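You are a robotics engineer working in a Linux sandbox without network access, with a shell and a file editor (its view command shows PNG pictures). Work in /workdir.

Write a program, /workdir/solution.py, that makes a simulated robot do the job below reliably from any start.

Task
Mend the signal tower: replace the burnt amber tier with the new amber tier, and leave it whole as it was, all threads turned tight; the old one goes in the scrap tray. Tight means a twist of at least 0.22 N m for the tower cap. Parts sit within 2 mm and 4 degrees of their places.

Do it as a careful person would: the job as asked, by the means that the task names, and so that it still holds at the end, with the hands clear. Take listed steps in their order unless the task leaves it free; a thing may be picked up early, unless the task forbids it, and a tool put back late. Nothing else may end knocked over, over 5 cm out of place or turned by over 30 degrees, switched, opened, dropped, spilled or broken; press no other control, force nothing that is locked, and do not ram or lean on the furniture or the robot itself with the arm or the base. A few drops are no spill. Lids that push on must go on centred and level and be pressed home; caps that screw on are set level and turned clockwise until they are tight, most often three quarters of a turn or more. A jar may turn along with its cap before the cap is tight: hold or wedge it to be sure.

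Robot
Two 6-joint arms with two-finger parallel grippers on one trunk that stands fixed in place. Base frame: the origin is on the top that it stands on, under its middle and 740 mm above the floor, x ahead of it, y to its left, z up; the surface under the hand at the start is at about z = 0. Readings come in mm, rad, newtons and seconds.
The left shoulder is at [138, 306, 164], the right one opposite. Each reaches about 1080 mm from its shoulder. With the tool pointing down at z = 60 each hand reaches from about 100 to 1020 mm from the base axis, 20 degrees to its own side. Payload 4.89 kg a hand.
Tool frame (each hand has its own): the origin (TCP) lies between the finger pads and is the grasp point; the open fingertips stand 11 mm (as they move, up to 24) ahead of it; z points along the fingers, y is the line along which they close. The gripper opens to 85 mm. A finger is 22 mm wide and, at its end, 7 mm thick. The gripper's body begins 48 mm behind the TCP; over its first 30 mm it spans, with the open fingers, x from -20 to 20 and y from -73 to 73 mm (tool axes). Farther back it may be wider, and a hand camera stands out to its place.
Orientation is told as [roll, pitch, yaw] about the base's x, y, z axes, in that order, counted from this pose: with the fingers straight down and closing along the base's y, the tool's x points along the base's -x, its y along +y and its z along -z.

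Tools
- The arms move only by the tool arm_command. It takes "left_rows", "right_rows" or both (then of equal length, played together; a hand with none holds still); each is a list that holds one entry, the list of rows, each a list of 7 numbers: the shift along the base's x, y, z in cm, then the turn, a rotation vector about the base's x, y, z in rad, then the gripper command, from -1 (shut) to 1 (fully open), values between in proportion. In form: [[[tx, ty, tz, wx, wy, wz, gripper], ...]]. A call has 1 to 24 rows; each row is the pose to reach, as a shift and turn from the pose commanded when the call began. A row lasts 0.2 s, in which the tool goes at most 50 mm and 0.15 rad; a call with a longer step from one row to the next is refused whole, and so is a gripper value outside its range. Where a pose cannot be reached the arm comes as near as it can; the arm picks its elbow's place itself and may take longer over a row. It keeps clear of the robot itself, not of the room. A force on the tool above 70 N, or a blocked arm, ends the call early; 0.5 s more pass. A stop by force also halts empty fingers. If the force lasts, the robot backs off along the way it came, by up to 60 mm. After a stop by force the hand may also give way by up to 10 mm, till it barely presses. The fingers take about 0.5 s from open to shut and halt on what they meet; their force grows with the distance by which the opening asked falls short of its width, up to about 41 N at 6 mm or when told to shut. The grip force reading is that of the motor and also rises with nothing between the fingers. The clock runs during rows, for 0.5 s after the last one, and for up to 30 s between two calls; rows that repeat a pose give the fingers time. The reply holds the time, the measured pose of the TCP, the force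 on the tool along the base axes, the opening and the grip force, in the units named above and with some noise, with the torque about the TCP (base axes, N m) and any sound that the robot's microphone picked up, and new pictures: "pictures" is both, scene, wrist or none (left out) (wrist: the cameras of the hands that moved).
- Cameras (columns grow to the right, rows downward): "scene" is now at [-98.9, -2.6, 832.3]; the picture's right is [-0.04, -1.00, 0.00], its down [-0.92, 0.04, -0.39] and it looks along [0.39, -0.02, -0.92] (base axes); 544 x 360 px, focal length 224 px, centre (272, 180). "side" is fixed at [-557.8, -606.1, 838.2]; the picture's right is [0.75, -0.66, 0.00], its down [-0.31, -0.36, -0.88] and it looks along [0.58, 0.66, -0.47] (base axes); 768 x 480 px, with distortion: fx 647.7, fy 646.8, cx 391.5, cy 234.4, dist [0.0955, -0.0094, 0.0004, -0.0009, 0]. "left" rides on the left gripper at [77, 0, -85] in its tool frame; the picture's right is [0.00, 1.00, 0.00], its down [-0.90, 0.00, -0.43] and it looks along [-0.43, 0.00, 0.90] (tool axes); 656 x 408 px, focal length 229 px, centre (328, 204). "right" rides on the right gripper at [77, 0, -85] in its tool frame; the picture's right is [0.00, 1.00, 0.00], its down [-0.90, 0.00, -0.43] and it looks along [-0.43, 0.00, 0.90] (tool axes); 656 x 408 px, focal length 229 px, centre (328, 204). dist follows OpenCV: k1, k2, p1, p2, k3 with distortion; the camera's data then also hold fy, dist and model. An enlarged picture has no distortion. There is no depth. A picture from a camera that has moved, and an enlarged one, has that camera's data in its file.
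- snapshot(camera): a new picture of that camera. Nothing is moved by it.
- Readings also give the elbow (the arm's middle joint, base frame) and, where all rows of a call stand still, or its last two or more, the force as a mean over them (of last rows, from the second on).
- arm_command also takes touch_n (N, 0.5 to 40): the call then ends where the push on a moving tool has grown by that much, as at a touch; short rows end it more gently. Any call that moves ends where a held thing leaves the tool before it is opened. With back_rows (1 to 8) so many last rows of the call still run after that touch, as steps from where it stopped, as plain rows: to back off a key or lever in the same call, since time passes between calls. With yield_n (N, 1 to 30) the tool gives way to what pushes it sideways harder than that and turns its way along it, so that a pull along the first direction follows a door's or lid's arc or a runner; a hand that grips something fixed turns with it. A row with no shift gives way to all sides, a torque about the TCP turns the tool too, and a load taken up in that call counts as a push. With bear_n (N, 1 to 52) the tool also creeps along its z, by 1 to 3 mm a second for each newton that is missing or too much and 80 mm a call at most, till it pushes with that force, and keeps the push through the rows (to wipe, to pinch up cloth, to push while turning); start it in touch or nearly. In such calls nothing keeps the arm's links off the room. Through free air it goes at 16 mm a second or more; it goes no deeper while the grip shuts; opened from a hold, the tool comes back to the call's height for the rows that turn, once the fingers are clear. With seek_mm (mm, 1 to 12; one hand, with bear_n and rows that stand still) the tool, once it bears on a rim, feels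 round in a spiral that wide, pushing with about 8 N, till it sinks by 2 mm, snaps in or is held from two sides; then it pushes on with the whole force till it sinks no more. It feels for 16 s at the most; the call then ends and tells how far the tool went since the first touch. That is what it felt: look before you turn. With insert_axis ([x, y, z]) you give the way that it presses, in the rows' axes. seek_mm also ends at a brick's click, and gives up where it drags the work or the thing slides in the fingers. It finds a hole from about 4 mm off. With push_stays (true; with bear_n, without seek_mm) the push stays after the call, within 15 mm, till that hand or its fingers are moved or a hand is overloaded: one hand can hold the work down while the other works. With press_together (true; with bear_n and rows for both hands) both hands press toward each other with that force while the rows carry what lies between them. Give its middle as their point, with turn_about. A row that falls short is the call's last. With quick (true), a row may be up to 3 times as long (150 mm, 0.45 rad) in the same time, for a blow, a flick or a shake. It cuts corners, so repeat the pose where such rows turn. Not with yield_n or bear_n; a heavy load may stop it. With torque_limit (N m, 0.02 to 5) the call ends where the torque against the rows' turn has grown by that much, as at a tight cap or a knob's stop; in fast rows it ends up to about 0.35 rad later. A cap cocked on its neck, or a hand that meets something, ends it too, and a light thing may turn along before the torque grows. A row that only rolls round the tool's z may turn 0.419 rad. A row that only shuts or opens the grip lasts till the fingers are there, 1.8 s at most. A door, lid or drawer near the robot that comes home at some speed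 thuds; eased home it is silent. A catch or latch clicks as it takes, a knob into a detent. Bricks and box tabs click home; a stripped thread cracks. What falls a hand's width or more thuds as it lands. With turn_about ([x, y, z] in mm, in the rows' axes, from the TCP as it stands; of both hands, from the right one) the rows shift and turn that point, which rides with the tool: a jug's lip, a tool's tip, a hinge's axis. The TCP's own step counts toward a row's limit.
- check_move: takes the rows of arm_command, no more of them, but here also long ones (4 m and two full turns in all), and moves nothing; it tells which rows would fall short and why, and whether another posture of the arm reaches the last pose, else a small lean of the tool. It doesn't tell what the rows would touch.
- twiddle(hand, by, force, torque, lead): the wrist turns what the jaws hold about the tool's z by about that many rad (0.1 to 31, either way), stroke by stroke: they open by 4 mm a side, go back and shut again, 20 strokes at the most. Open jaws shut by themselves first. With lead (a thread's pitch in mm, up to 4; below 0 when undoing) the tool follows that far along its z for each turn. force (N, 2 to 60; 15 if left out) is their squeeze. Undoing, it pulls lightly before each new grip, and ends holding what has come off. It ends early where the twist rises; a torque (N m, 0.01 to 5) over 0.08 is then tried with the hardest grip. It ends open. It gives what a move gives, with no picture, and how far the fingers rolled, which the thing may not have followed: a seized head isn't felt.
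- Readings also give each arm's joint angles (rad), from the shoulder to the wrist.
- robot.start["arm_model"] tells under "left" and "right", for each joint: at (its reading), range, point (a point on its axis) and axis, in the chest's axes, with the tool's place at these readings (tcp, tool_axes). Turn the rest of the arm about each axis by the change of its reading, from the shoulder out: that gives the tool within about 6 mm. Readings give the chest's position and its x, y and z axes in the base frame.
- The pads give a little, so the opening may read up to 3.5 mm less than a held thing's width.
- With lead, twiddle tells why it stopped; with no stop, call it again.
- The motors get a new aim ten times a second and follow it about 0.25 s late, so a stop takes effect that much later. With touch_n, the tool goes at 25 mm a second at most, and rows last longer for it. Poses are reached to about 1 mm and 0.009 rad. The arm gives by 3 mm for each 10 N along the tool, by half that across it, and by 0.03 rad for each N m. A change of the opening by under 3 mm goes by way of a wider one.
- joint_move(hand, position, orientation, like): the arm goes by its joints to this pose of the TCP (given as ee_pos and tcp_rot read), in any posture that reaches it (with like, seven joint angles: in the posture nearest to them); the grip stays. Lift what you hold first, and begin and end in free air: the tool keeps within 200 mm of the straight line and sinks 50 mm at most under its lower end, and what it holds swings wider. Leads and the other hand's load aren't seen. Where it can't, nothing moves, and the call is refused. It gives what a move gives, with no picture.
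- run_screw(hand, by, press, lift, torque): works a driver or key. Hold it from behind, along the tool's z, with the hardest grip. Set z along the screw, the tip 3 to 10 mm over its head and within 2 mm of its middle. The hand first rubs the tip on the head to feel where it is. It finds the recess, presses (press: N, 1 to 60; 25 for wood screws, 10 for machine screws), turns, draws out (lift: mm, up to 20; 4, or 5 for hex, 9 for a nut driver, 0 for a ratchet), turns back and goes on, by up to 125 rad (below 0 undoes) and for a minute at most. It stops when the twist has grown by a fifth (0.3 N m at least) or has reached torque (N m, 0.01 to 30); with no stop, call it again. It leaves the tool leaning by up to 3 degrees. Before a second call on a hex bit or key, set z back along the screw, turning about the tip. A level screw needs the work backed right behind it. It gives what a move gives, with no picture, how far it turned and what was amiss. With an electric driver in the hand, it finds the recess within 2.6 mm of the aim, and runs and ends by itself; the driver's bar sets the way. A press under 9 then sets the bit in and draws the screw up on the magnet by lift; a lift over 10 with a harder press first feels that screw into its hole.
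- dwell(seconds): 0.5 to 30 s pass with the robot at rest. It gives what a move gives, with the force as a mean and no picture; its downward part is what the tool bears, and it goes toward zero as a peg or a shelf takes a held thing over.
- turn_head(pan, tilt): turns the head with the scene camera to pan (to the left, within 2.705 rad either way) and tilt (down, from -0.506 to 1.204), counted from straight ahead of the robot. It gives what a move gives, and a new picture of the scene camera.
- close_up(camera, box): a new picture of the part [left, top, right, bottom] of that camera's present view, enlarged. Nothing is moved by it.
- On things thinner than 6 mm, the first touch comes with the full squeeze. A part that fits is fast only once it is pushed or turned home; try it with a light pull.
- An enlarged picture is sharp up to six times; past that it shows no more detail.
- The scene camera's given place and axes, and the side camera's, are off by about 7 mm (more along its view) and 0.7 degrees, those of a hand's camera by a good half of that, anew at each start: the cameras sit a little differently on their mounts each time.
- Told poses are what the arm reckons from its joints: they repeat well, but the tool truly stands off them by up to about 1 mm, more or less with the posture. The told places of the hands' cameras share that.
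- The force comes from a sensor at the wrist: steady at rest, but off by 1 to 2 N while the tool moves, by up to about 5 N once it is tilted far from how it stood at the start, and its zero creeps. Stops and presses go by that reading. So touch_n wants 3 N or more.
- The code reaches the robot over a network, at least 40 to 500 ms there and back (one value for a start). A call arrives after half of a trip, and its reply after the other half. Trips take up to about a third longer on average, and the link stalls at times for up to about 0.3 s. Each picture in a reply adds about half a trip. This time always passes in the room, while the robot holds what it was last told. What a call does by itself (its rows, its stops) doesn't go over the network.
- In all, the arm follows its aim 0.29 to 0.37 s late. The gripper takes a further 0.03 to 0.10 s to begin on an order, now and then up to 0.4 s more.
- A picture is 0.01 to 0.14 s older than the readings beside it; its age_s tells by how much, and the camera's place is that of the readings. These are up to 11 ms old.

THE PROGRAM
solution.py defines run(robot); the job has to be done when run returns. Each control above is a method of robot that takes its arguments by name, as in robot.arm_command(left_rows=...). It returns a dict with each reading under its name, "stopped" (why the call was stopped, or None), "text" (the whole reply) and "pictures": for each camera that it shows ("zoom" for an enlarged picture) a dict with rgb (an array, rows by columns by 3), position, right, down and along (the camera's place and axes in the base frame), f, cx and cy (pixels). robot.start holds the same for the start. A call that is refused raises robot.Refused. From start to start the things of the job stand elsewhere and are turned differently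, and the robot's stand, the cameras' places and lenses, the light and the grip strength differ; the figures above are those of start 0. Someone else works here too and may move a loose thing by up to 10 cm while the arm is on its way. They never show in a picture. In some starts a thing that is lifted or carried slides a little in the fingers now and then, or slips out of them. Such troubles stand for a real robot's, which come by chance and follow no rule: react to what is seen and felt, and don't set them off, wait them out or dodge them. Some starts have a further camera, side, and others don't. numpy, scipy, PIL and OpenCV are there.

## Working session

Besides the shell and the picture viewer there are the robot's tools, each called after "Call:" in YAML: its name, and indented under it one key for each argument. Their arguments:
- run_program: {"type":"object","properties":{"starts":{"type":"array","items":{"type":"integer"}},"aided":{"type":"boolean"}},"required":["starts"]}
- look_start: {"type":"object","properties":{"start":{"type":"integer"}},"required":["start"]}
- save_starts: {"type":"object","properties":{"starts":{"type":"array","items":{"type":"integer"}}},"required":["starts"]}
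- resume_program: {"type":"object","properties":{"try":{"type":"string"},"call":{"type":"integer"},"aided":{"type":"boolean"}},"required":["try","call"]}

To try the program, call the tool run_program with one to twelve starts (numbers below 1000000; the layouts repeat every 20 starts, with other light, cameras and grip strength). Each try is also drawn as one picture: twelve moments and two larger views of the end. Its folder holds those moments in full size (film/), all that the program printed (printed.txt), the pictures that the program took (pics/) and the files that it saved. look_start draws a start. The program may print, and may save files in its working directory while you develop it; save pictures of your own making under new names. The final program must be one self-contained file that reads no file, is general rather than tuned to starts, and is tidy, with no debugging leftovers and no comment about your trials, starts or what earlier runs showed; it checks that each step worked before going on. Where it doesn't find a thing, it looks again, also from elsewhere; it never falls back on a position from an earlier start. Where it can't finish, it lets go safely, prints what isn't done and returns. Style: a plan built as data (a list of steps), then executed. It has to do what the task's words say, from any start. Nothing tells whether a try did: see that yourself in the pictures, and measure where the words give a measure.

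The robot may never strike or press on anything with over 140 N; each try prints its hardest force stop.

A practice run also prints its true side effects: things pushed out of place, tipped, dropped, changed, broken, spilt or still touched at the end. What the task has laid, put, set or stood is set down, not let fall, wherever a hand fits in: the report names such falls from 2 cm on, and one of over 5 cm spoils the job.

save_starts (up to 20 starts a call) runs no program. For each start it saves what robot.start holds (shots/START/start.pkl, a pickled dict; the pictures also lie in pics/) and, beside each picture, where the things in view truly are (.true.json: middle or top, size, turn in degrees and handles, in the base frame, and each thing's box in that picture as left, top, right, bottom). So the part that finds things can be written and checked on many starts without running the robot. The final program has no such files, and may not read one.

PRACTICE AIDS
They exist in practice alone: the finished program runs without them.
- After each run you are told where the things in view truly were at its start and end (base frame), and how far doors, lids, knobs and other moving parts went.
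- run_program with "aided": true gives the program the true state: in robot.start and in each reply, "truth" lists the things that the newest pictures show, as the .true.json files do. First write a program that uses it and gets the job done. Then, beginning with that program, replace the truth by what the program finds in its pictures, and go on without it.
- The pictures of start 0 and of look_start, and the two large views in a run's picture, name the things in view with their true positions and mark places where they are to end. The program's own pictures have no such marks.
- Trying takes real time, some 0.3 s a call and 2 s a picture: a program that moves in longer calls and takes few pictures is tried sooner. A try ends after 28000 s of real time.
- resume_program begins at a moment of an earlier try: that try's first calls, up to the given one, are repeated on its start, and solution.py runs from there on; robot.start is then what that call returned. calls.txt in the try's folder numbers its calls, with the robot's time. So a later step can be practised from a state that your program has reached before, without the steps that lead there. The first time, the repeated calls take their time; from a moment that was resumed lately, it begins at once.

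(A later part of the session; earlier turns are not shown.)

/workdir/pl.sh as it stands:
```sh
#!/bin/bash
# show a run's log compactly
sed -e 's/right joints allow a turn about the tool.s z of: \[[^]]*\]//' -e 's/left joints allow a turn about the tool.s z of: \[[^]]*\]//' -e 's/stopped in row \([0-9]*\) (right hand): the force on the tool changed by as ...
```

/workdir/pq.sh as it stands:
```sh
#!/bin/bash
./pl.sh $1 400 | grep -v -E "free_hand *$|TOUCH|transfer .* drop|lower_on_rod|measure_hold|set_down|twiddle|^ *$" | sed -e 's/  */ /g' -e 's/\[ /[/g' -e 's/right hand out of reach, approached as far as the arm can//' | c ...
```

Call:
run_program:
  starts: [1,7,13]
  aided: true

```text
start 1: the program ran to its end; ended at 1214 s after 559 calls; force stops 0; side effects: st scrap was pushed out of place; st burnt was dropped, not set down; picture: runs/023_start1/film.png
truly, at the start (base frame, mm): green tier middle [275.0, 0.0, 55.0], turned -90.0 degrees; new amber tier middle [248.0, 193.0, 21.0], turned 41.0 degrees; red tier middle [275.0, 0.0, 127.0], turned -90.0 degrees; tower cap middle [275.0, 0.0, 156.0], turned -90.0 degrees; burnt amber tier middle [275.0, 0.0, 91.0], turned -90.0 degrees; scrap tray top [280.0, -250.0, 4.0], turned -90.0 degrees; leaflet middle [531.0, 243.0, 133.0], turned -71.0 degrees
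truly, at the end (base frame, mm): green tier middle [275.0, 0.0, 55.0], turned -90.0 degrees; new amber tier middle [248.0, 193.0, 21.0], turned 41.0 degrees; red tier middle [386.0, -79.0, 21.0], turned -90.0 degrees; tower cap middle [375.0, 90.0, 8.0], turned -12.0 degrees; burnt amber tier middle [277.0, -243.0, 21.0], turned 60.0 degrees; scrap tray top [203.0, -49.0, 7.0], turned -59.0 degrees; scrap tray middle [202.0, -49.0, 20.0], turned -59.0 degrees
 49.600
  [491 t1081] set_down [ 276.8 -242.5] -0.001 0.000
      #495 arm_command [ 276.7 -242.9   43.2] F [1.3, -1.1, 0.5] gap 48.4 stopped in row 17 (right hand): the force on the tool changed by as much as was asked; the commanded pose now lies on the row's line, as far along as the tool got
  [503 t1108] lies_in_tray burnt tier -> False (Tray(centre=array([ 276.8, -242.5]), heading=np.float64(1.570202441871809)), ([277.0, -243.0, 21.0], 0))
Trouble with the burnt tier: the burnt tier is not in the tray.
  [503 t1108] free_hand 
  [508 t1115] sight burnt tier [ 276.8 -242.9] -> True (array([ 276.9, -243.2,   21.1]), array([  0.,   0., 100.]), 'z 100 yaw 0.00', ([277.0, -243.0, 21.0], 0))
  [509 t1115] grasp burnt tier [array([ 276.9, -243.2,   42.6]), np.float64(0.0), 0.0] 49.600
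  [515 t1128] set_down [ 276.8 -242.5] -0.001 0.000
      #519 arm_command [ 277.3 -242.6   46.1] F [1.4, -1.4, 0.6] gap 48.4 stopped in row 13 (right hand): the force on the tool changed by as much as was asked; the commanded pose now lies on the row's line, as far along as the tool got
  [527 t1154] lies_in_tray burnt tier -> False (Tray(centre=array([ 276.8, -242.5]), heading=np.float64(1.570202441871809)), ([277.0, -243.0, 21.0], 0))
Trouble with the burnt tier: the burnt tier is not in the tray.
  [527 t1154] free_hand 
  [532 t1162] sight burnt tier [ 277.  -242.6] -> True (array([ 277. , -243.1,   21.3]), array([  0.,   0., 100.]), 'z 100 yaw 0.00', ([277.0, -243.0, 21.0], 0))
  [533 t1162] grasp burnt tier [array([ 277. , -243.1,   42.8]), np.float64(0.0), 0.0] 49.600
  [539 t1174] set_down [ 276.8 -242.5] -0.001 0.000
      #543 arm_command [ 277.2 -242.5   43.4] F [1.4, -1.1, 0.5] gap 48.4 stopped in row 16 (right hand): the force on the tool changed by as much as was asked; the commanded pose now lies on the row's line, as far along as the tool got
  [551 t1200] lies_in_tray burnt tier -> False (Tray(centre=array([ 276.8, -242.5]), heading=np.float64(1.570202441871809)), ([277.0, -243.0, 21.0], 0))
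Trouble with the burnt tier: the burnt tier is not in the tray.
  [551 t1200] free_hand 
  [558 t1212] lies_in_tray burnt tier -> False (Tray(centre=array([ 276.8, -242.5]), heading=np.float64(1.570202441871809)), ([277.0, -243.0, 21.0], 0))
Stopped: the burnt tier could not be dealt with.
Not done: transfer burnt tier scrap; transfer new tier stack; transfer red tier stack; transfer cap drop; transfer cap screw_on; inspect.
[558 t1212] free_hand 
end 559 1214.1 short 43

start 7: the program ran to its end; ended at 976 s after 430 calls; force stops 0; side effects: st burnt was dropped, not set down; picture: runs/023_start7/film.png
truly, at the start (base frame, mm): green tier middle [275.0, 0.0, 55.0], turned -90.0 degrees; new amber tier middle [210.0, 211.0, 21.0], turned 34.0 degrees; red tier middle [275.0, 0.0, 127.0], turned -90.0 degrees; tower cap middle [275.0, 0.0, 156.0], turned -90.0 degrees; burnt amber tier middle [275.0, 0.0, 91.0], turned -90.0 degrees; scrap tray top [280.0, -250.0, 4.0], turned -90.0 degrees; leaflet middle [527.0, 230.0, 133.0], turned -99.0 degrees
truly, at the end (base frame, mm): green tier middle [275.0, 0.0, 55.0], turned -90.0 degrees; new amber tier middle [275.0, 0.0, 91.0], turned 34.0 degrees; red tier middle [275.0, 0.0, 127.0], turned -90.0 degrees; tower cap middle [275.0, 0.0, 156.0], turned -6.0 degrees; burnt amber tier middle [270.0, -250.0, 25.0], turned -60.0 degrees; scrap tray top [270.0, -251.0, 4.0], turned -88.0 degrees; scrap tray middle [270.0, -251.0, 18.0], turned -88.0 degrees
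 [290.5 135.1] -> True (array([290.7, 135.5,  20.8]), array([  0.,   0., 100.]), 'z 100 yaw -0.00', ([290.0, 135.0, 21.0], 0))
  [359 t758] grasp red tier [array([290.7, 135.5,  42.3]), np.float64(0.0), 0.0] 49.600
  [365 t771] measure_hold red tier -> None ('off', array([  0.3,   0.3, -22.1]), 'lean 0.00', 'at', array([320.4,  -3.2, 188.7]), ([320.0, -3.0, 189.0], 0))
  [366 t773] lower_on_rod red tier 127.000 0.000
      #369 arm_command [275.8   0.2 148.4] F [-0.4, -0.1, 1.8] gap 48.3 stopped in row 15 (right hand): the force on the tool changed by as much as was asked; the commanded pose now lies on the row's line, as far along as the tool got
  [374 t790] on_tower red tier -> Match([276.2   0.4 126.8] ax [ -0.  -0. 100.] ov 0.90 sup 1.73) ([275.0, 0.0, 127.0], 0)
[374 t790] transfer cap drop
  [379 t796] sight cap [380.3 -84.6] -> True (array([380.3, -84.2,   8. ]), array([  0.,   0., 100.]), 'z 100 yaw -0.00', ([379.0, -85.0, 8.0], 0))
  [380 t796] grasp cap [array([380.3, -84.2,  23. ]), np.float64(0.0), 0.0] 49.700
  [390 t819] free_hand 
=== DROPPED cap r 4 z 183 lean 0.03 -> ([275.0, 0.0, 159.0], 0) radial 1
[393 t822] transfer cap screw_on
  [396 t827] on_tower cap -> Match([275.6   0.2 158.7] ax [ -1.   0. 100.] ov 0.97 sup 0.88) ([275.0, 0.0, 159.0], 0)
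  [396 t827] grasp cap ([275.6   0.4 173.2], 0.000, 0.000) 49.700
  [404 t841] measure_hold cap -> None ('off', array([ -0.5,   0.4, -14.5]), 'lean 0.00', 'at', array([320.5,  -3.2, 175.9]), ([320.0, -3.0, 176.0], 0))
  [405 t843] lower_on_rod cap 159.000 0.000
      #406 arm_command [276.   -0.2 173.3] F [-0.6, -0.2, 1.4] gap 49.3 stopped in row 19 (right hand): the force on the tool changed by as much as was asked; the commanded pose now lies on the row's line, as far along as the tool got
      #411 twiddle [274.8  -0.7 172.3] F [-0.1, -0.1, 1.6] gap 73.1 fingers rolled: 15.882 | strokes: 6
      #412 twiddle [275.3  -0.3 172.8] F [-0.6, -0.3, 1.4] gap 73.1 fingers rolled: 1.798 | strokes: 3 | stopped: the twist at the wrist rose to the torque asked for
  [421 t962] prove_twist cap -> 0.476 
  [426 t969] on_tower cap -> Match([275.6   0.1 155.7] ax [ -1.   0. 100.] ov 0.97 sup 0.89) ([275.0, 0.0, 156.0], 0)
The cap bears a twist of 0.48 N m.
[426 t969] inspect 
  [429 t973] lies_in_tray burnt tier -> True (Tray(centre=array([ 270.6, -250.7]), heading=np.float64(1.611171180501043)), ([270.0, -250.0, 25.0], 0))
The tower is mended and the burnt tier is in the scrap tray.
end 430 975.6 short 4

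start 13: the program ran to its end; ended at 1180 s after 475 calls; force stops 0; side effects: st scrap was pushed out of place; st burnt was dropped, not set down; picture: runs/023_start13/film.png
truly, at the start (base frame, mm): green tier middle [325.0, 0.0, 55.0], turned -90.0 degrees; new amber tier middle [430.0, -2.0, 21.0], turned 86.0 degrees; red tier middle [325.0, 0.0, 127.0], turned -90.0 degrees; tower cap middle [325.0, 0.0, 156.0], turned -90.0 degrees; burnt amber tier middle [325.0, 0.0, 91.0], turned -90.0 degrees; scrap tray top [330.0, -250.0, 4.0], turned -90.0 degrees; leaflet middle [598.0, 267.0, 133.0], turned -85.0 degrees
truly, at the end (base frame, mm): green tier middle [325.0, 0.0, 55.0], turned -90.0 degrees; new amber tier middle [325.0, 0.0, 91.0], turned 41.0 degrees; red tier middle [325.0, 0.0, 127.0], turned -90.0 degrees; tower cap middle [325.0, 0.0, 156.0], turned 19.0 degrees; burnt amber tier middle [553.0, -256.0, 25.0], turned -130.0 degrees; scrap tray top [570.0, -208.0, 4.0], turned -78.0 degrees; scrap tray middle [570.0, -208.0, 18.0], turned -78.0 degrees
9.8] -> True (array([360.2, 129.7,  21.1]), array([  0.,   0., 100.]), 'z 100 yaw 0.00', ([361.0, 130.0, 21.0], 0))
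  [406 t954] grasp red tier [array([360.2, 129.7,  42.6]), np.float64(0.0), 0.0] 49.600
  [412 t967] measure_hold red tier -> None ('off', array([  0.1,  -0.3, -22.1]), 'lean 0.00', 'at', array([369.7,  -1.3, 189.1]), ([370.0, -1.0, 190.0], 0))
  [413 t970] lower_on_rod red tier 127.000 0.000
      #416 arm_command [324.5   0.6 149.2] F [0.8, -0.8, 0.0] gap 48.4 stopped in row 14 (right hand): the force on the tool changed by as much as was asked; the commanded pose now lies on the row's line, as far along as the tool got
  [420 t987] on_tower red tier -> Match([324.5   0.  126.8] ax [ -0.   0. 100.] ov 0.94 sup 1.73) ([325.0, 0.0, 127.0], 0)
[420 t987] transfer cap drop
  [425 t994] sight cap [240.3 105.4] -> True (array([240.7, 105.1,   8.1]), array([  0.,   0., 100.]), 'z 100 yaw 0.00', ([241.0, 105.0, 8.0], 0))
  [426 t994] grasp cap [array([240.7, 105.1,  23. ]), np.float64(0.0), 0.0] 49.700
  [436 t1017] free_hand 
=== DROPPED cap r 1 z 185 lean 0.00 -> ([325.0, 0.0, 159.0], 0) radial 1
[439 t1021] transfer cap screw_on
  [442 t1026] on_tower cap -> Match([324.2  -0.2 158.9] ax [ -1.   0. 100.] ov 0.97 sup 0.80) ([325.0, 0.0, 159.0], 0)
  [442 t1026] grasp cap ([324.4  -0.3 173.4], 0.000, 0.000) 49.700
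  [449 t1039] measure_hold cap -> None ('off', array([ -0.4,  -0.1, -15.1]), 'lean 0.00', 'at', array([369.2,  -0.9, 175.4]), ([370.0, -1.0, 176.0], 0))
  [450 t1042] lower_on_rod cap 159.000 0.000
      #451 arm_command [325.3   0.4 174.3] F [0.4, -0.7, 0.3] gap 49.6 stopped in row 20 (right hand): the force on the tool changed by as much as was asked; the commanded pose now lies on the row's line, as far along as the tool got
      #456 twiddle [324.5  -0.1 173.3] F [0.7, -0.7, -0.6] gap 73.2 fingers rolled: 16.057 | strokes: 6
      #457 twiddle [324.7  -0.2 173.2] F [0.1, -0.5, -0.9] gap 72.8 fingers rolled: 1.414 | strokes: 3 | stopped: the twist at the wrist rose to the torque asked for
  [466 t1165] prove_twist cap -> 0.490 
  [471 t1172] on_tower cap -> Match([324.3  -0.3 156. ] ax [ -0.   0. 100.] ov 0.97 sup 0.90) ([325.0, 0.0, 156.0], 0)
The cap bears a twist of 0.49 N m.
[471 t1172] inspect 
  [474 t1178] lies_in_tray burnt tier -> True (Tray(centre=array([ 569. , -208.5]), heading=np.float64(1.7847844995313147)), ([553.0, -256.0, 25.0], 180))
The tower is mended and the burnt tier is in the scrap tray.
end 475 1180.3 short 6
```

```bash
cd /workdir && for s in 1 7 13; do echo "#### $s"; ./pq.sh 023_start$s 170 | grep -E "DROPPED|Trouble" | head -12;  ./pl.sh 023_start$s 175 | sed -e 's/  */ /g' | awk '/DROPPED over tray/,/transfer new tier/' | head -26; done
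```

```text
#### 1
=== DROPPED cap r 4 z 188 lean 0.01 -> ([459.0, 59.0, 8.0], 180) radial 193
=== DROPPED cap r 1 z 190 lean -0.00 -> ([275.0, 0.0, 159.0], 0) radial 1
=== DROPPED cap r 8 z 197 lean 0.04 -> ([271.0, -155.0, 8.0], 0) radial 154
=== DROPPED cap r 8 z 196 lean 0.04 -> ([86.0, 190.0, 8.0], 0) radial 268
=== DROPPED over tray ([128.0, -236.0, 21.0], 180)
Trouble with the burnt tier: the burnt tier is not in the tray.
Trouble with the burnt tier: the burnt tier is not in the tray.
Trouble with the burnt tier: the burnt tier is not in the tray.
Trouble with the burnt tier: the burnt tier is not in the tray.
Trouble with the burnt tier: the burnt tier is not in the tray.
Trouble with the burnt tier: the burnt tier is not in the tray.
Trouble with the burnt tier: the burnt tier is not in the tray.
=== DROPPED over tray ([128.0, -236.0, 21.0], 180)
[234 t611] transfer burnt tier scrap
 #252 arm_command [ 131.7 -234.5 100.2] F [0.7, -0.3, 0.2] gap 71.9 right hand out of reach, approached as far as the arm can: row 1 (row 1: the arm would meet the robot
 [253 t647] sight burnt tier [ 138.7 -230.1] -> True ([ 128.8, -236.8, 20.3]), [ 0., 0., -100.]), 'z 100 yaw -0.26', ([128.0, -236.0, 21.0], 180))
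 [255 t647] turn_over burnt tier -> False 
 [297 t647] fetch burnt tier [[ 132.6, -233. , 41.2]), (0.7853981633974483), 0.25]
 [298 t675] grasp burnt tier [[ 132.6, -233. , 41.2]), (0.7853981633974483), 0.25]
 [306 t694] set_down [ 520. -270.] 2.094 0.253
 #312 arm_command [ 516.9 -264.9 49.5] F [0.8, 0.6, 1.4] gap 49.9 TOUCH row 6
 [320 t727] sight burnt tier [ 519.8 -269.9] -> True ([ 519.9, -270.6, 20.6]), [ 0., 0., -100.]), 'z 100 yaw 0.00', ([520.0, -270.0, 21.0], 180))
 [323 t732] grasp burnt tier ([ 518.8 -268.8 24.5], 2.094, 0.960) 49.600
 [331 t757] set_down [ 519.9 -270.6] 2.094 -0.611
 #333 arm_command [ 522.5 -274.5 27.1] F [-1.1, -1.8, -0.4] gap 49.6 TOUCH row 13
 [337 t771] turn_over burnt tier -> True 
 [342 t782] sight burnt tier [ 520.4 -270.9] -> True ([ 517.4, -273.1, 24. ]), [-48., 88., 0.]), 'z 100 yaw 0.00', ([518.0, -272.0, 24.0], 90))
 [345 t787] grasp burnt tier ([ 515.3 -269.1 26.8], 2.070, 0.960) 49.600
 [353 t813] set_down [ 517.4 -273.1] 2.070 -0.611
 #355 arm_command [ 519. -275.8 25.7] F [-0.9, -2.4, -0.7] gap 48.4 TOUCH row 12
 [359 t827] turn_over burnt tier -> True 
 [364 t837] sight burnt tier [ 517.6 -273.2] -> True ([ 517.8, -273.6, 20.8]), [ 0., 0., 100.]), 'z 100 yaw 0.00', ([518.0, -273.0, 21.0], 0))
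 [365 t837] grasp burnt tier [[ 517.8, -273.6, 42.3]), (0.0), 0.0] 49.600
 [371 t850] set_down [ 276.8 -242.5] -0.001 0.000
 #375 arm_command [ 277.5 -242.2 42.6] F [0.8, -0.9, 0.7] gap 48.4 TOUCH row 17
 [383 t877] lies_in_tray burnt tier -> False (Tray(centre=[ 276.8, -242.5]), heading=(1.570202441871809)), ([278.0, -242.0, 21.0], 0))
Trouble with the burnt tier: the burnt tier is not in the tray.
 [383 t877] free_hand 
#### 7
=== DROPPED cap r 4 z 191 lean -0.01 -> ([279.0, 77.0, 8.0], 180) radial 77
=== DROPPED cap r 4 z 185 lean 0.03 -> ([275.0, 0.0, 159.0], 0) radial 1
=== DROPPED cap r 6 z 192 lean -0.04 -> ([355.0, -12.0, 8.0], 180) radial 80
Trouble with the cap: the part slipped out of the fingers.
=== DROPPED cap r 2 z 196 lean -0.01 -> ([275.0, 0.0, 159.0], 0) radial 1
=== DROPPED over tray ([293.0, -243.0, 29.0], 90)
=== DROPPED cap r 4 z 183 lean 0.03 -> ([275.0, 0.0, 159.0], 0) radial 1
=== DROPPED over tray ([293.0, -243.0, 29.0], 90)
[260 t582] transfer burnt tier scrap
 [270 t595] sight burnt tier [ 296. -255.5] -> True ([ 294.6, -242.8, 29. ]), [-32., -95., 0.]), 'z 100 yaw 0.00', ([293.0, -243.0, 29.0], 90))
 [271 t595] turn_over burnt tier -> False 
 [272 t595] fetch burnt tier [[ 294.6, -242.8, 31. ]), (-0.32126338782278285), 0.0]
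 [273 t599] grasp burnt tier [[ 294.6, -242.8, 31. ]), (-0.32126338782278285), 0.0]
 [280 t613] set_down [ 520. -270.] 0.258 0.000
 #285 arm_command [ 520.4 -270. 27.5] F [-0.3, 0.0, 2.1] gap 42.0 TOUCH row 13
 [293 t636] sight burnt tier [ 520.3 -270. ] -> True ([ 524.8, -269.2, 24.6]), [ 27., -96., 0.]), 'z 100 yaw 0.00', ([524.0, -269.0, 25.0], 90))
 [296 t640] grasp burnt tier ([ 526. -273.6 26.8], -1.296, 0.960) 49.600
 [304 t661] set_down [ 524.8 -269.2] -1.296 -0.611
 #306 arm_command [ 524.2 -267.2 26.2] F [-1.6, 0.1, 1.9] gap 49.7 TOUCH row 13
 [310 t673] turn_over burnt tier -> True 
 [315 t681] sight burnt tier [ 524.8 -269.3] -> True ([ 525.1, -268.7, 20.6]), [ 0., 0., 100.]), 'z 100 yaw -0.00', ([524.0, -269.0, 21.0], 0))
 [316 t681] grasp burnt tier [[ 525.1, -268.7, 42.1]), (0.0), 0.0] 49.600
 [323 t693] set_down [ 271.3 -250.7] -0.000 0.000
 #327 arm_command [ 271.9 -250.5 46.3] F [-0.7, 0.3, 2.1] gap 48.3 TOUCH row 13
 [332 t711] lies_in_tray burnt tier -> True (Tray(centre=[ 270.8, -250.3]), heading=(1.6110365618691285)), ([270.0, -250.0, 25.0], 0))
[332 t711] transfer new tier stack
#### 13
=== DROPPED cap r 3 z 189 lean 0.04 -> ([140.0, 106.0, 8.0], 0) radial 213
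=== DROPPED cap r 2 z 190 lean -0.04 -> ([325.0, 0.0, 159.0], 0) radial 1
=== DROPPED cap r 3 z 184 lean -0.05 -> ([325.0, 0.0, 159.0], 0) radial 1
=== DROPPED cap r 7 z 187 lean -0.01 -> ([480.0, 220.0, 8.0], 0) radial 270
=== DROPPED over tray ([286.0, -276.0, 25.0], 180)
Trouble with the burnt tier: the fingers met something over the burnt tier.
Trouble with the burnt tier: the fingers met something over the burnt tier.
Trouble with the burnt tier: the fingers met something over the burnt tier.
Trouble with the burnt tier: the fingers met something over the burnt tier.
Trouble with the burnt tier: the fingers met something over the burnt tier.
Trouble with the burnt tier: the fingers met something over the burnt tier.
Trouble with the burnt tier: the fingers met something over the burnt tier.
=== DROPPED over tray ([286.0, -276.0, 25.0], 180)
[150 t398] transfer burnt tier scrap
 [159 t413] sight burnt tier [ 283.7 -277.7] -> True ([ 285.8, -275.8, 24.9]), [ 0., 0., -100.]), 'z 100 yaw -1.57', ([286.0, -276.0, 25.0], 180))
 [160 t413] turn_over burnt tier -> False 
 [161 t413] fetch burnt tier [[ 285.8, -275.8, 46.4]), (-1.5710000000000002), 0.0]
 [162 t418] grasp burnt tier [[ 285.8, -275.8, 46.4]), (-1.5710000000000002), 0.0]
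 [167 t432] set_down [ 520. -210.] -1.309 0.000
 #172 arm_command [ 520.3 -209.7 55.2] F [0.5, -0.3, 0.1] gap 51.2 TOUCH row 7
 [180 t457] sight burnt tier [ 520.5 -209.8] -> True ([ 524.5, -207.4, 23.4]), [ 0., 0., -100.]), 'z 100 yaw 0.00', ([524.0, -207.0, 25.0], 180))
 [183 t462] grasp burnt tier ([ 525.1 -209.4 24.5], -1.309, 0.960) 49.600
 #188 arm_command [ 525.4 -209.7 25.8] F [-0.4, 0.8, 0.1] gap 80.4 TOUCH row 16
 [191 t490] set_down [ 524.5 -207.4] -1.309 -0.611
 #193 arm_command [ 523.4 -200.9 33.1] F [0.3, -0.1, 0.6] gap 51.2 TOUCH row 9
 [197 t504] turn_over burnt tier -> True 
 [204 t515] sight burnt tier [ 525. -206.7] -> True ([ 532.7, -221.2, 23.5]), [ 0., 0., -100.]), 'z 100 yaw 0.00', ([533.0, -221.0, 25.0], 180))
 [207 t520] grasp burnt tier ([ 533.3 -223.2 24.5], -1.309, 0.960) 49.600
 #212 arm_command [ 533.8 -223.2 26.3] F [-0.2, 0.9, 1.0] gap 80.4 TOUCH row 16
 [215 t548] set_down [ 532.7 -221.2] -1.309 -0.611
 #217 arm_command [ 531.5 -214.4 32.6] F [0.8, -0.2, 0.4] gap 51.2 TOUCH row 11
 [221 t562] turn_over burnt tier -> True 
 [228 t574] sight burnt tier [ 533.2 -220.6] -> True ([ 540.1, -235. , 23.5]), [ 0., 0., -100.]), 'z 100 yaw 0.00', ([540.0, -235.0, 25.0], 180))
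 [231 t578] grasp burnt tier ([ 540.6 -237.1 24.5], -1.309, 0.960) 49.600
 #236 arm_command [ 541. -237.2 27.3] F [-0.4, 0.7, 0.3] gap 80.4 TOUCH row 15
 [239 t606] set_down [ 540.1 -235. ] -1.309 -0.611
 #241 arm_command [ 538.8 -228.1 32.3] F [-0.4, -0.1, 0.7] gap 51.2 TOUCH row 11
 [245 t618] turn_over burnt tier -> True 
```

```bash
cd /workdir && ls && wc -l core.py && sed -n 1,420p core.py
```

```text
amber.pkl
chk.py
col.py
core.py
core_v1.py
core_v2.py
core_v3.py
core_v4.py
d1.py
d2.py
d3.py
dbg.py
e1.py
e2.py
e3.py
ed.py
exp.py
geo.py
inject.py
lay.py
lib0.py
m.png
mont.py
pics
pl.sh
pq.sh
runs
scen.py
shots
solution.py
start0
t1.py
t2.py
t3.py
t4.py
t_fit.py
t_model.py
t_survey.py
tail.py
v
v1.png
v592.png
v620.png
v626.png
v636.png
v638.png
v672.png
1356 core.py
"""Mend the signal tower: swap the burnt amber tier for the new one.

The tiers are stacked on a fixed rod and held down by a cap that screws onto its tip.
The right arm does the work, guided by its hand camera; the left arm only makes room.
Lengths are in mm and angles in rad, in the base frame.
"""
from dataclasses import dataclass, field

import cv2
import numpy as np
from scipy.spatial.transform import Rotation

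PLAN = [
    ("make_room",),
    ("survey",),
    ("measure_tower",),
    ("find", "new tier"),
    ("transfer", "cap", "lay_aside"),
    ("transfer", "red tier", "lay_aside"),
    ("transfer", "burnt tier", "scrap"),
    ("transfer", "new tier", "stack"),
    ("transfer", "red tier", "stack"),
    ("transfer", "cap", "screw_on"),
    ("inspect",),
]

UP = np.array([0.0, 0.0, 1.0])
AHEAD = np.array([300.0, 0.0])
ALL_YAWS = np.arange(0, 2 * np.pi, np.pi / 12)

# The tower and the tray.
ROD_RADIUS, ROD_TOP = 4.0, 156.0
FLANGE_RADIUS, FLANGE_TOP = 42.0, 6.0
GREEN_TOP = 76.0
PITCH = 1.0
THREAD_LENGTH = 3.0
TWIST = 0.33
TRAY_SIZE = np.array([150.0, 120.0])
TRAY_FLOOR = 4.0
TRAY_RIM = 35.0
TRAY_WALL = 9.0
TALLEST, TAPER = 270.0, 0.2

# The hand.
FULL_GAP = 85.0
OPEN_GAP = 72.0
FINGER_REACH = 20.0
FINGER_WIDTH = 22.0
PALM = 48.0
WRIST_OFFSET = 133.0
WRIST_RANGE = 2.85
LEANS = (0.96, 0.96 - np.pi / 2)
CRUISE = 220.0
HIGH = 380.0

ATTEMPTS = 8


class Trouble(Exception):
    """Something went other than planned; the step may be tried again."""


class Unfinished(Exception):
    """The job cannot be carried on."""


@dataclass(frozen=True)
class Shape:
    """A round part. A profile lists (radius, height over the part's middle)."""
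    height: float
    radius: float
    profile: tuple
    grip_height: float


TIER = Shape(42.0, 24.8, ((23.9, -15.0), (24.8, -14.7), (24.8, 20.5), (23.6, 21.0)), 21.5)
CAP = Shape(16.0, 24.85, ((24.5, -8.0), (24.85, 4.6), (21.6, 8.0)), 14.5)
RECESS_MOUTH = ((18.25, 19.8),)
RECESS_FLOOR = ((18.9, 13.8),)
SPIGOT = ((18.2, -15.0), (18.2, -20.0), (17.5, -21.0))


@dataclass
class Part:
    """A part, the height of its middle in the tower, and what is known of where it is.

    Its place is "tower", "perched" (askew on the tower), "table" (or tray), "hand" or "lost".
    """
    name: str
    shape: Shape
    colour: str
    seat: float
    place: str = "tower"
    centre: np.ndarray = None
    axis: np.ndarray = field(default_factory=UP.copy)


@dataclass
class Match:
    """A part's pose as fitted to a picture, and how well the areas agree.

    Edges are the border points that fit; support is their length, in turns round the part.
    """
    centre: np.ndarray
    axis: np.ndarray
    overlap: float
    edges: np.ndarray
    support: float


@dataclass
class Tray:
    centre: np.ndarray
    heading: float

    def distance(self, xy):
        """How far points lie outside the rim; negative inside it."""
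        local = (np.asarray(xy) - self.centre) @ turn(self.heading)[:2, :2]
        return (np.abs(local) - TRAY_SIZE / 2).max(-1)


def orientation(yaw, lean):
    return Rotation.from_euler("xyz", [0.0, lean, yaw])


def turn(yaw, lean=0.0):
    return orientation(yaw, lean).as_matrix()


def heading_of(vector):
    return float(np.arctan2(vector[1], vector[0]))


def nearest_angle(angle, to):
    return to + (angle - to + np.pi) % (2 * np.pi) - np.pi


def at(xy, z):
    return np.array([xy[0], xy[1], z], float)


def apart(a, b):
    """The level distance between points."""
    return np.linalg.norm(np.asarray(a)[..., :2] - np.asarray(b)[..., :2], axis=-1)


def circle(count):
    angles = np.linspace(0, 2 * np.pi, count, endpoint=False)
    return np.stack([np.cos(angles), np.sin(angles)], 1)


def disc(radius):
    size = 2 * max(1, int(radius)) + 1
    return cv2.getStructuringElement(cv2.MORPH_ELLIPSE, (size, size))


# ---------------------------------------------------------------- pictures

class Picture:
    """A picture with its camera. Colours are judged against the table's wood."""

    def __init__(self, data, wood=None, mount_error=np.zeros(6), slack=3.0):
        self.rgb = np.asarray(data["rgb"])
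        self.slack = slack
        self.hidden = np.zeros(self.rgb.shape[:2], bool)
        self.f = data["f"]
        self.middle = np.array([data["cx"], data["cy"]]) - 0.5
        self.told_origin = np.array(data["position"], float)
        self.told_axes = Rotation.from_matrix(np.array([data["right"], data["down"], data["along"]]).T).as_matrix()
        self.correct(mount_error)
        self.smooth = cv2.GaussianBlur(self.rgb.astype(np.float32), (0, 0), 0.8)
        red, green, blue = np.moveaxis(np.log(self.smooth + 10), 2, 0)
        tones = np.dstack([red - green, green - blue, self.smooth.mean(2)])
        self.wood = self.find_wood(tones, wood)
        self.masks = self.classify(tones[..., 0] - self.wood[0], tones[..., 1] - self.wood[1], tones[..., 2] / self.wood[2])

    def correct(self, mount_error):
        self.origin = self.told_origin + self.told_axes @ mount_error[:3]
        self.axes = self.told_axes @ Rotation.from_rotvec(mount_error[3:]).as_matrix()

    def find_wood(self, tones, guess):
        if guess is None:
            ahead = np.mgrid[100:600:10, -400:400:10, 0:1].reshape(3, -1).T
            samples = self.sample(tones, ahead)
            warmth = samples[:, 0] + samples[:, 1]
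            samples = samples[(warmth > 0.25) & (warmth < 0.8) & (samples[:, 2] > 50)]
            guess = np.median(samples, 0) if len(samples) else np.array([0.12, 0.28, 130.0])
        samples = tones[::3, ::3].reshape(-1, 3)
        samples = samples[(np.abs(samples[:, :2] - guess[:2]).max(1) < 0.07) & (samples[:, 2] > 0.6 * guess[2])]
        return np.median(samples, 0) if len(samples) > 300 else guess

    @staticmethod
    def classify(redness, yellowness, light):
        warmth = redness + yellowness
        amber = (warmth > 0.27) & (yellowness > 0.7 * redness) & (redness > 0.06 + 0.08 * yellowness)
        red = (redness > 0.3) & (yellowness <= 0.7 * redness)
        green = (redness < -0.35) & (yellowness > -0.15)
        table = (np.abs(redness) < 0.1) & (np.abs(warmth) < 0.15) & (light > 0.45)
        black = (light < 0.52) & ~(amber | red | green | table)
        return {"amber": amber, "red": red, "green": green, "table": table, "black": black, "dusky": black & (light > 0.44)}

    def depth(self, points):
        return (points - self.origin) @ self.axes[:, 2]

    def project(self, points):
        local = (points - self.origin) @ self.axes
        return local[..., :2] / np.maximum(local[..., 2:], 1.0) * self.f + self.middle

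    def ground(self, pixels, z):
        """The points at height z that are seen at these pixels."""
        slopes = (np.asarray(pixels, float) - self.middle) / self.f
        rays = slopes @ self.axes[:, :2].T + self.axes[:, 2]
        return self.origin + rays * (z - self.origin[2]) / np.minimum(rays[..., 2:], -1e-3)

    def sample(self, image, points):
        """The image's values where these points appear; 0 outside the picture."""
        column, row = np.moveaxis(np.round(self.project(points)).astype(int), -1, 0)
        inside = (column >= 0) & (column < image.shape[1]) & (row >= 0) & (row < image.shape[0])
        values = image[row * inside, column * inside]
        values[~inside] = 0
        return values

    def scale(self, point):
        """Pixels per mm at a point."""
        return self.f / max(self.depth(point), 1.0)

    def plane(self, z):
        """For every pixel, the place that it shows at height z."""
        return self.ground(np.moveaxis(np.indices(self.hidden.shape)[::-1], 0, -1), z)[..., :2]

    def hide(self, xy, radius, top, but=None):
        """Leaves out of account where an upright cylinder appears, give or take the slack, but for one colour."""
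        foot = self.plane(0.0)
        rise = self.plane(top + self.slack) - foot
        share = np.clip(((xy - foot) * rise).sum(-1) / ((rise ** 2).sum(-1) + 1e-9), 0, 1)
        area = apart(foot + share[..., None] * rise, xy) < radius + self.slack
        self.hidden |= area & ~self.masks[but] if but else area

    def region(self, colour):
        """The area of a colour, with narrow streaks of glare closed."""
        return cv2.morphologyEx(self.masks[colour].astype(np.uint8), cv2.MORPH_CLOSE, disc(3)) & ~self.hidden

    def edges(self, colour):
        """Points on the border of a colour's area, each moved to where the picture changes fastest."""
        region = self.region(colour)
        borders = [b[::2, 0] for b in cv2.findContours(region, cv2.RETR_LIST, cv2.CHAIN_APPROX_NONE)[0] if len(b) > 50]
        points = np.vstack(borders + [np.zeros((0, 2), int)])
        points = points[((points > 4) & (points < np.array(region.shape[::-1]) - 5)).all(1)]
        points = points[cv2.dilate(self.hidden.astype(np.uint8), disc(3))[points[:, 1], points[:, 0]] == 0]
        if not len(points):
            return points.astype(float)
        soft = cv2.GaussianBlur(region.astype(np.float32), (0, 0), 2)
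        normals = -np.dstack([cv2.Sobel(soft, -1, 1, 0), cv2.Sobel(soft, -1, 0, 1)])[points[:, 1], points[:, 0]]
        normals /= np.linalg.norm(normals, axis=1, keepdims=True) + 1e-9
        steps = np.arange(-3.0, 4.1, 0.5)
        lines = (points[:, None] + steps[:, None] * normals[:, None]).astype(np.float32)
        change = np.linalg.norm(np.diff(cv2.remap(self.smooth, lines, None, cv2.INTER_LINEAR), axis=1), axis=2)
        weight = np.maximum(change - 0.6 * change.max(1, keepdims=True), 0) + 1e-9
        return points + (weight @ (steps[1:] - 0.25) / weight.sum(1))[:, None] * normals


# ---------------------------------------------------------------- fitting parts to pictures

AROUND = circle(72)
BEARINGS = circle(240)


def frame_about(axis):
    """Two directions square to an axis, as rows."""
    first = np.cross(axis, UP if abs(axis[2]) < 0.7 else [0.0, 1.0, 0.0])
    first /= np.linalg.norm(first)
    return np.array([first, np.cross(axis, first)])


def outlines(picture, shape, centre, axis):
    """The pixels that span a part's body, and the sets whose common area is the black seen within it."""
    ring = AROUND @ frame_about(axis)

    def span(profile):
        return picture.project(np.vstack([centre + z * axis + r * ring for r, z in profile]))

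    facing = (picture.origin - centre) @ axis
    if shape is TIER and facing > TIER.height / 2:
        return span(shape.profile), [span(RECESS_MOUTH), span(RECESS_FLOOR)], []
    if shape is TIER and facing < SPIGOT[0][1]:
        return span(shape.profile), [span(SPIGOT)], [span(SPIGOT)]
    return span(shape.profile), [], [span(SPIGOT)] if shape is TIER else []


def edge_gaps(picture, shape, centre, axis, points):
    """The signed distance in pixels from points to the border of the part's coloured area."""
    body, within, _ = outlines(picture, shape, centre, axis)
    reach = points @ BEARINGS.T

    def outside(pixels):
        return (reach - (pixels @ BEARINGS.T).max(0)).max(1)

    if not within:
        return outside(body)
    return np.maximum(outside(body), -np.max([outside(pixels) for pixels in within], 0))


def draw(picture, shape, centre, axis):
    """Masks of the part's coloured area and of its whole area."""
    def fill(pixels):
        hull = cv2.convexHull(np.round(np.clip(pixels, -4000, 4000)).astype(np.int32))
        return cv2.fillConvexPoly(np.zeros(picture.rgb.shape[:2], np.uint8), hull, 1)

    body, within, beside = outlines(picture, shape, centre, axis)
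    body = fill(body)
    coloured = body & ~np.min([fill(pixels) for pixels in within], 0) if within else body
    return coloured, np.max([body] + [fill(pixels) for pixels in beside], 0)


def solve(residuals, spread, tolerances):
    """Robust Gauss-Newton from zero. Spread is each unknown's likely size; those of 0 stay fixed."""
    basis = np.diag(np.asarray(spread, float))[np.asarray(spread) > 0]
    x = np.zeros(len(basis))
    for tolerance in tolerances:
        gaps = residuals(x @ basis)
        slopes = np.array([(residuals((x + step) @ basis) - gaps) / 0.005 for step in 0.005 * np.eye(len(x))])
        weighted = slopes * 0.1 / (tolerance * (1 + (gaps / tolerance) ** 2)) ** 2
        x -= np.linalg.solve(weighted @ slopes.T + np.eye(len(x)), weighted @ gaps + x)
    return x @ basis


def slide_onto(picture, part, centre, axis, reach):
    """Shifts a guess level, by up to reach, to where the part's area best covers its colour."""
    shrink = 3
    scale = picture.scale(centre)
    coloured, whole = draw(picture, part.shape, centre, axis)
    pattern = 2.0 * coloured - cv2.dilate(whole, disc(4 * scale))
    seen = picture.region(part.colour) - 0.5 * ~picture.hidden
    pattern, seen = (cv2.resize(image.astype(np.float32), None, fx=1 / shrink, fy=1 / shrink, interpolation=cv2.INTER_AREA)
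                     for image in (pattern, seen))
    pad = int(reach * scale / shrink) + 1
    score = cv2.matchTemplate(np.pad(seen, pad, constant_values=-0.2), pattern, cv2.TM_CCORR)
    shift = (np.array(cv2.minMaxLoc(score)[3]) - pad) * shrink
    return picture.ground(picture.project(centre) + shift, centre[2])


def fit_part(picture, part, centre, axis, reach, spread, frame=np.eye(3)):
    """Fits a part to a picture. Spread gives the likely shifts along and turns about the frame's axes."""
    shape = part.shape
    start = slide_onto(picture, part, centre, axis, reach)
    points = picture.edges(part.colour)
    points = points[np.abs(edge_gaps(picture, shape, start, axis, points)) < 8 * picture.scale(start)]

    def pose(x):
        return start + frame @ x[:3], Rotation.from_rotvec(frame @ x[3:]).apply(axis)

    def gaps(x):
        return edge_gaps(picture, shape, *pose(x), points)

    x = solve(gaps, spread, (10, 8, 6, 4, 3, 2, 2, 1.5, 1.5, 1.5))
    coloured, whole = draw(picture, shape, *pose(x))
    near = cv2.dilate(whole, disc(7 * picture.scale(start)))
    seen = picture.region(part.colour) & near
    agreeing, either = coloured & seen, coloured | seen
    if shape is TIER:
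        black = picture.masks["black"]
        agreeing, either = agreeing | (whole & ~coloured & black), either | whole | (near & black)
    shown = ~picture.hidden
    edges = points[np.abs(gaps(x)) < 2]
    border = 2 * np.pi * shape.radius * picture.scale(pose(x)[0]) * max(whole[shown].sum() / max(whole.sum(), 1), 0.5)
    return Match(*pose(x), agreeing[shown].sum() / max(either[shown].sum(), 1), edges, 2 * len(edges) / border)


def resting_height(shape, axis):
    """How high a part's middle is over what it rests on."""
    return shape.height / 2 * abs(axis[2]) + shape.radius * np.linalg.norm(axis[:2])


def shows_hole(picture, match):
    """Whether the cap's upper face has the threaded hole."""
    face = match.centre + UP * CAP.height / 2
    grey = picture.smooth.mean(2)
    hole, rest = (np.mean([picture.sample(grey, face + r * AROUND @ frame_about(UP)) for r in radii])
                  for radii in ((0.5, 1.0, 2.0), (9.0, 11.0, 13.0)))
    return hole < 0.65 * rest


def shows_burns(picture, match):
    """Whether the side of a tier has patches that are dark and have lost their colour."""
    normals = AROUND @ frame_about(match.axis)
    view = picture.origin - match.centre
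    view -= (view @ match.axis) * match.axis
    normals = normals[normals @ view > min(TIER.radius + 0.12 * np.linalg.norm(view), 0.9 * np.linalg.norm(view))]
    wall = np.vstack([match.centre + TIER.radius * normals + z * match.axis for z in range(-7, 16, 2)])
    light = picture.sample(picture.smooth[..., 0], wall)
    dark = (light > 0) & (light < 0.55 * np.percentile(light, 75))
    return np.mean(dark & ~picture.sample(picture.masks["amber"], wall)) > 0.1


# The ways a loose part may rest: the axes to start from, how far they may turn, and a handicap.
POSTURES = (([UP, -UP], (0, 0, 0), 0.0),
            ([at(heading, 0) for heading in circle(10)], (0, 0, 0.4), 0.0),
            ([at(0.8 * heading, z) for heading in circle(6) for z in (0.6, -0.6)], (0.3, 0.3, 0.3), 0.05))


def recognise(picture, part, foot, possible):
    """The pose of a loose part near a point on the table, whichever way it rests, or None."""
    best, merit = None, 0.7 if part.shape is CAP else 0.55
    for axes, turns, handicap in POSTURES:
        if merit > 0.93 - handicap:
            break
        for axis in axes:
            match = fit_part(picture, part, foot + resting_height(part.shape, axis) * UP, axis, 45, (5, 5, 1.5, *turns))
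            if match.overlap - handicap > merit and match.support > 0.4 and possible(part, match):
                best, merit = match, match.overlap - handicap
    if best is not None and part.shape is CAP and abs(best.axis[2]) > 0.99:
        best.axis = -UP if shows_hole(picture, best) else UP
    return best


# ---------------------------------------------------------------- finding things in wide pictures

def blobs(picture, mask, z):
    """The rectangles round a mask's whole patches, laid on height z, each with the share of table round it."""
    for border in cv2.findContours(mask.astype(np.uint8), cv2.RETR_LIST, cv2.CHAIN_APPROX_NONE)[0]:
```

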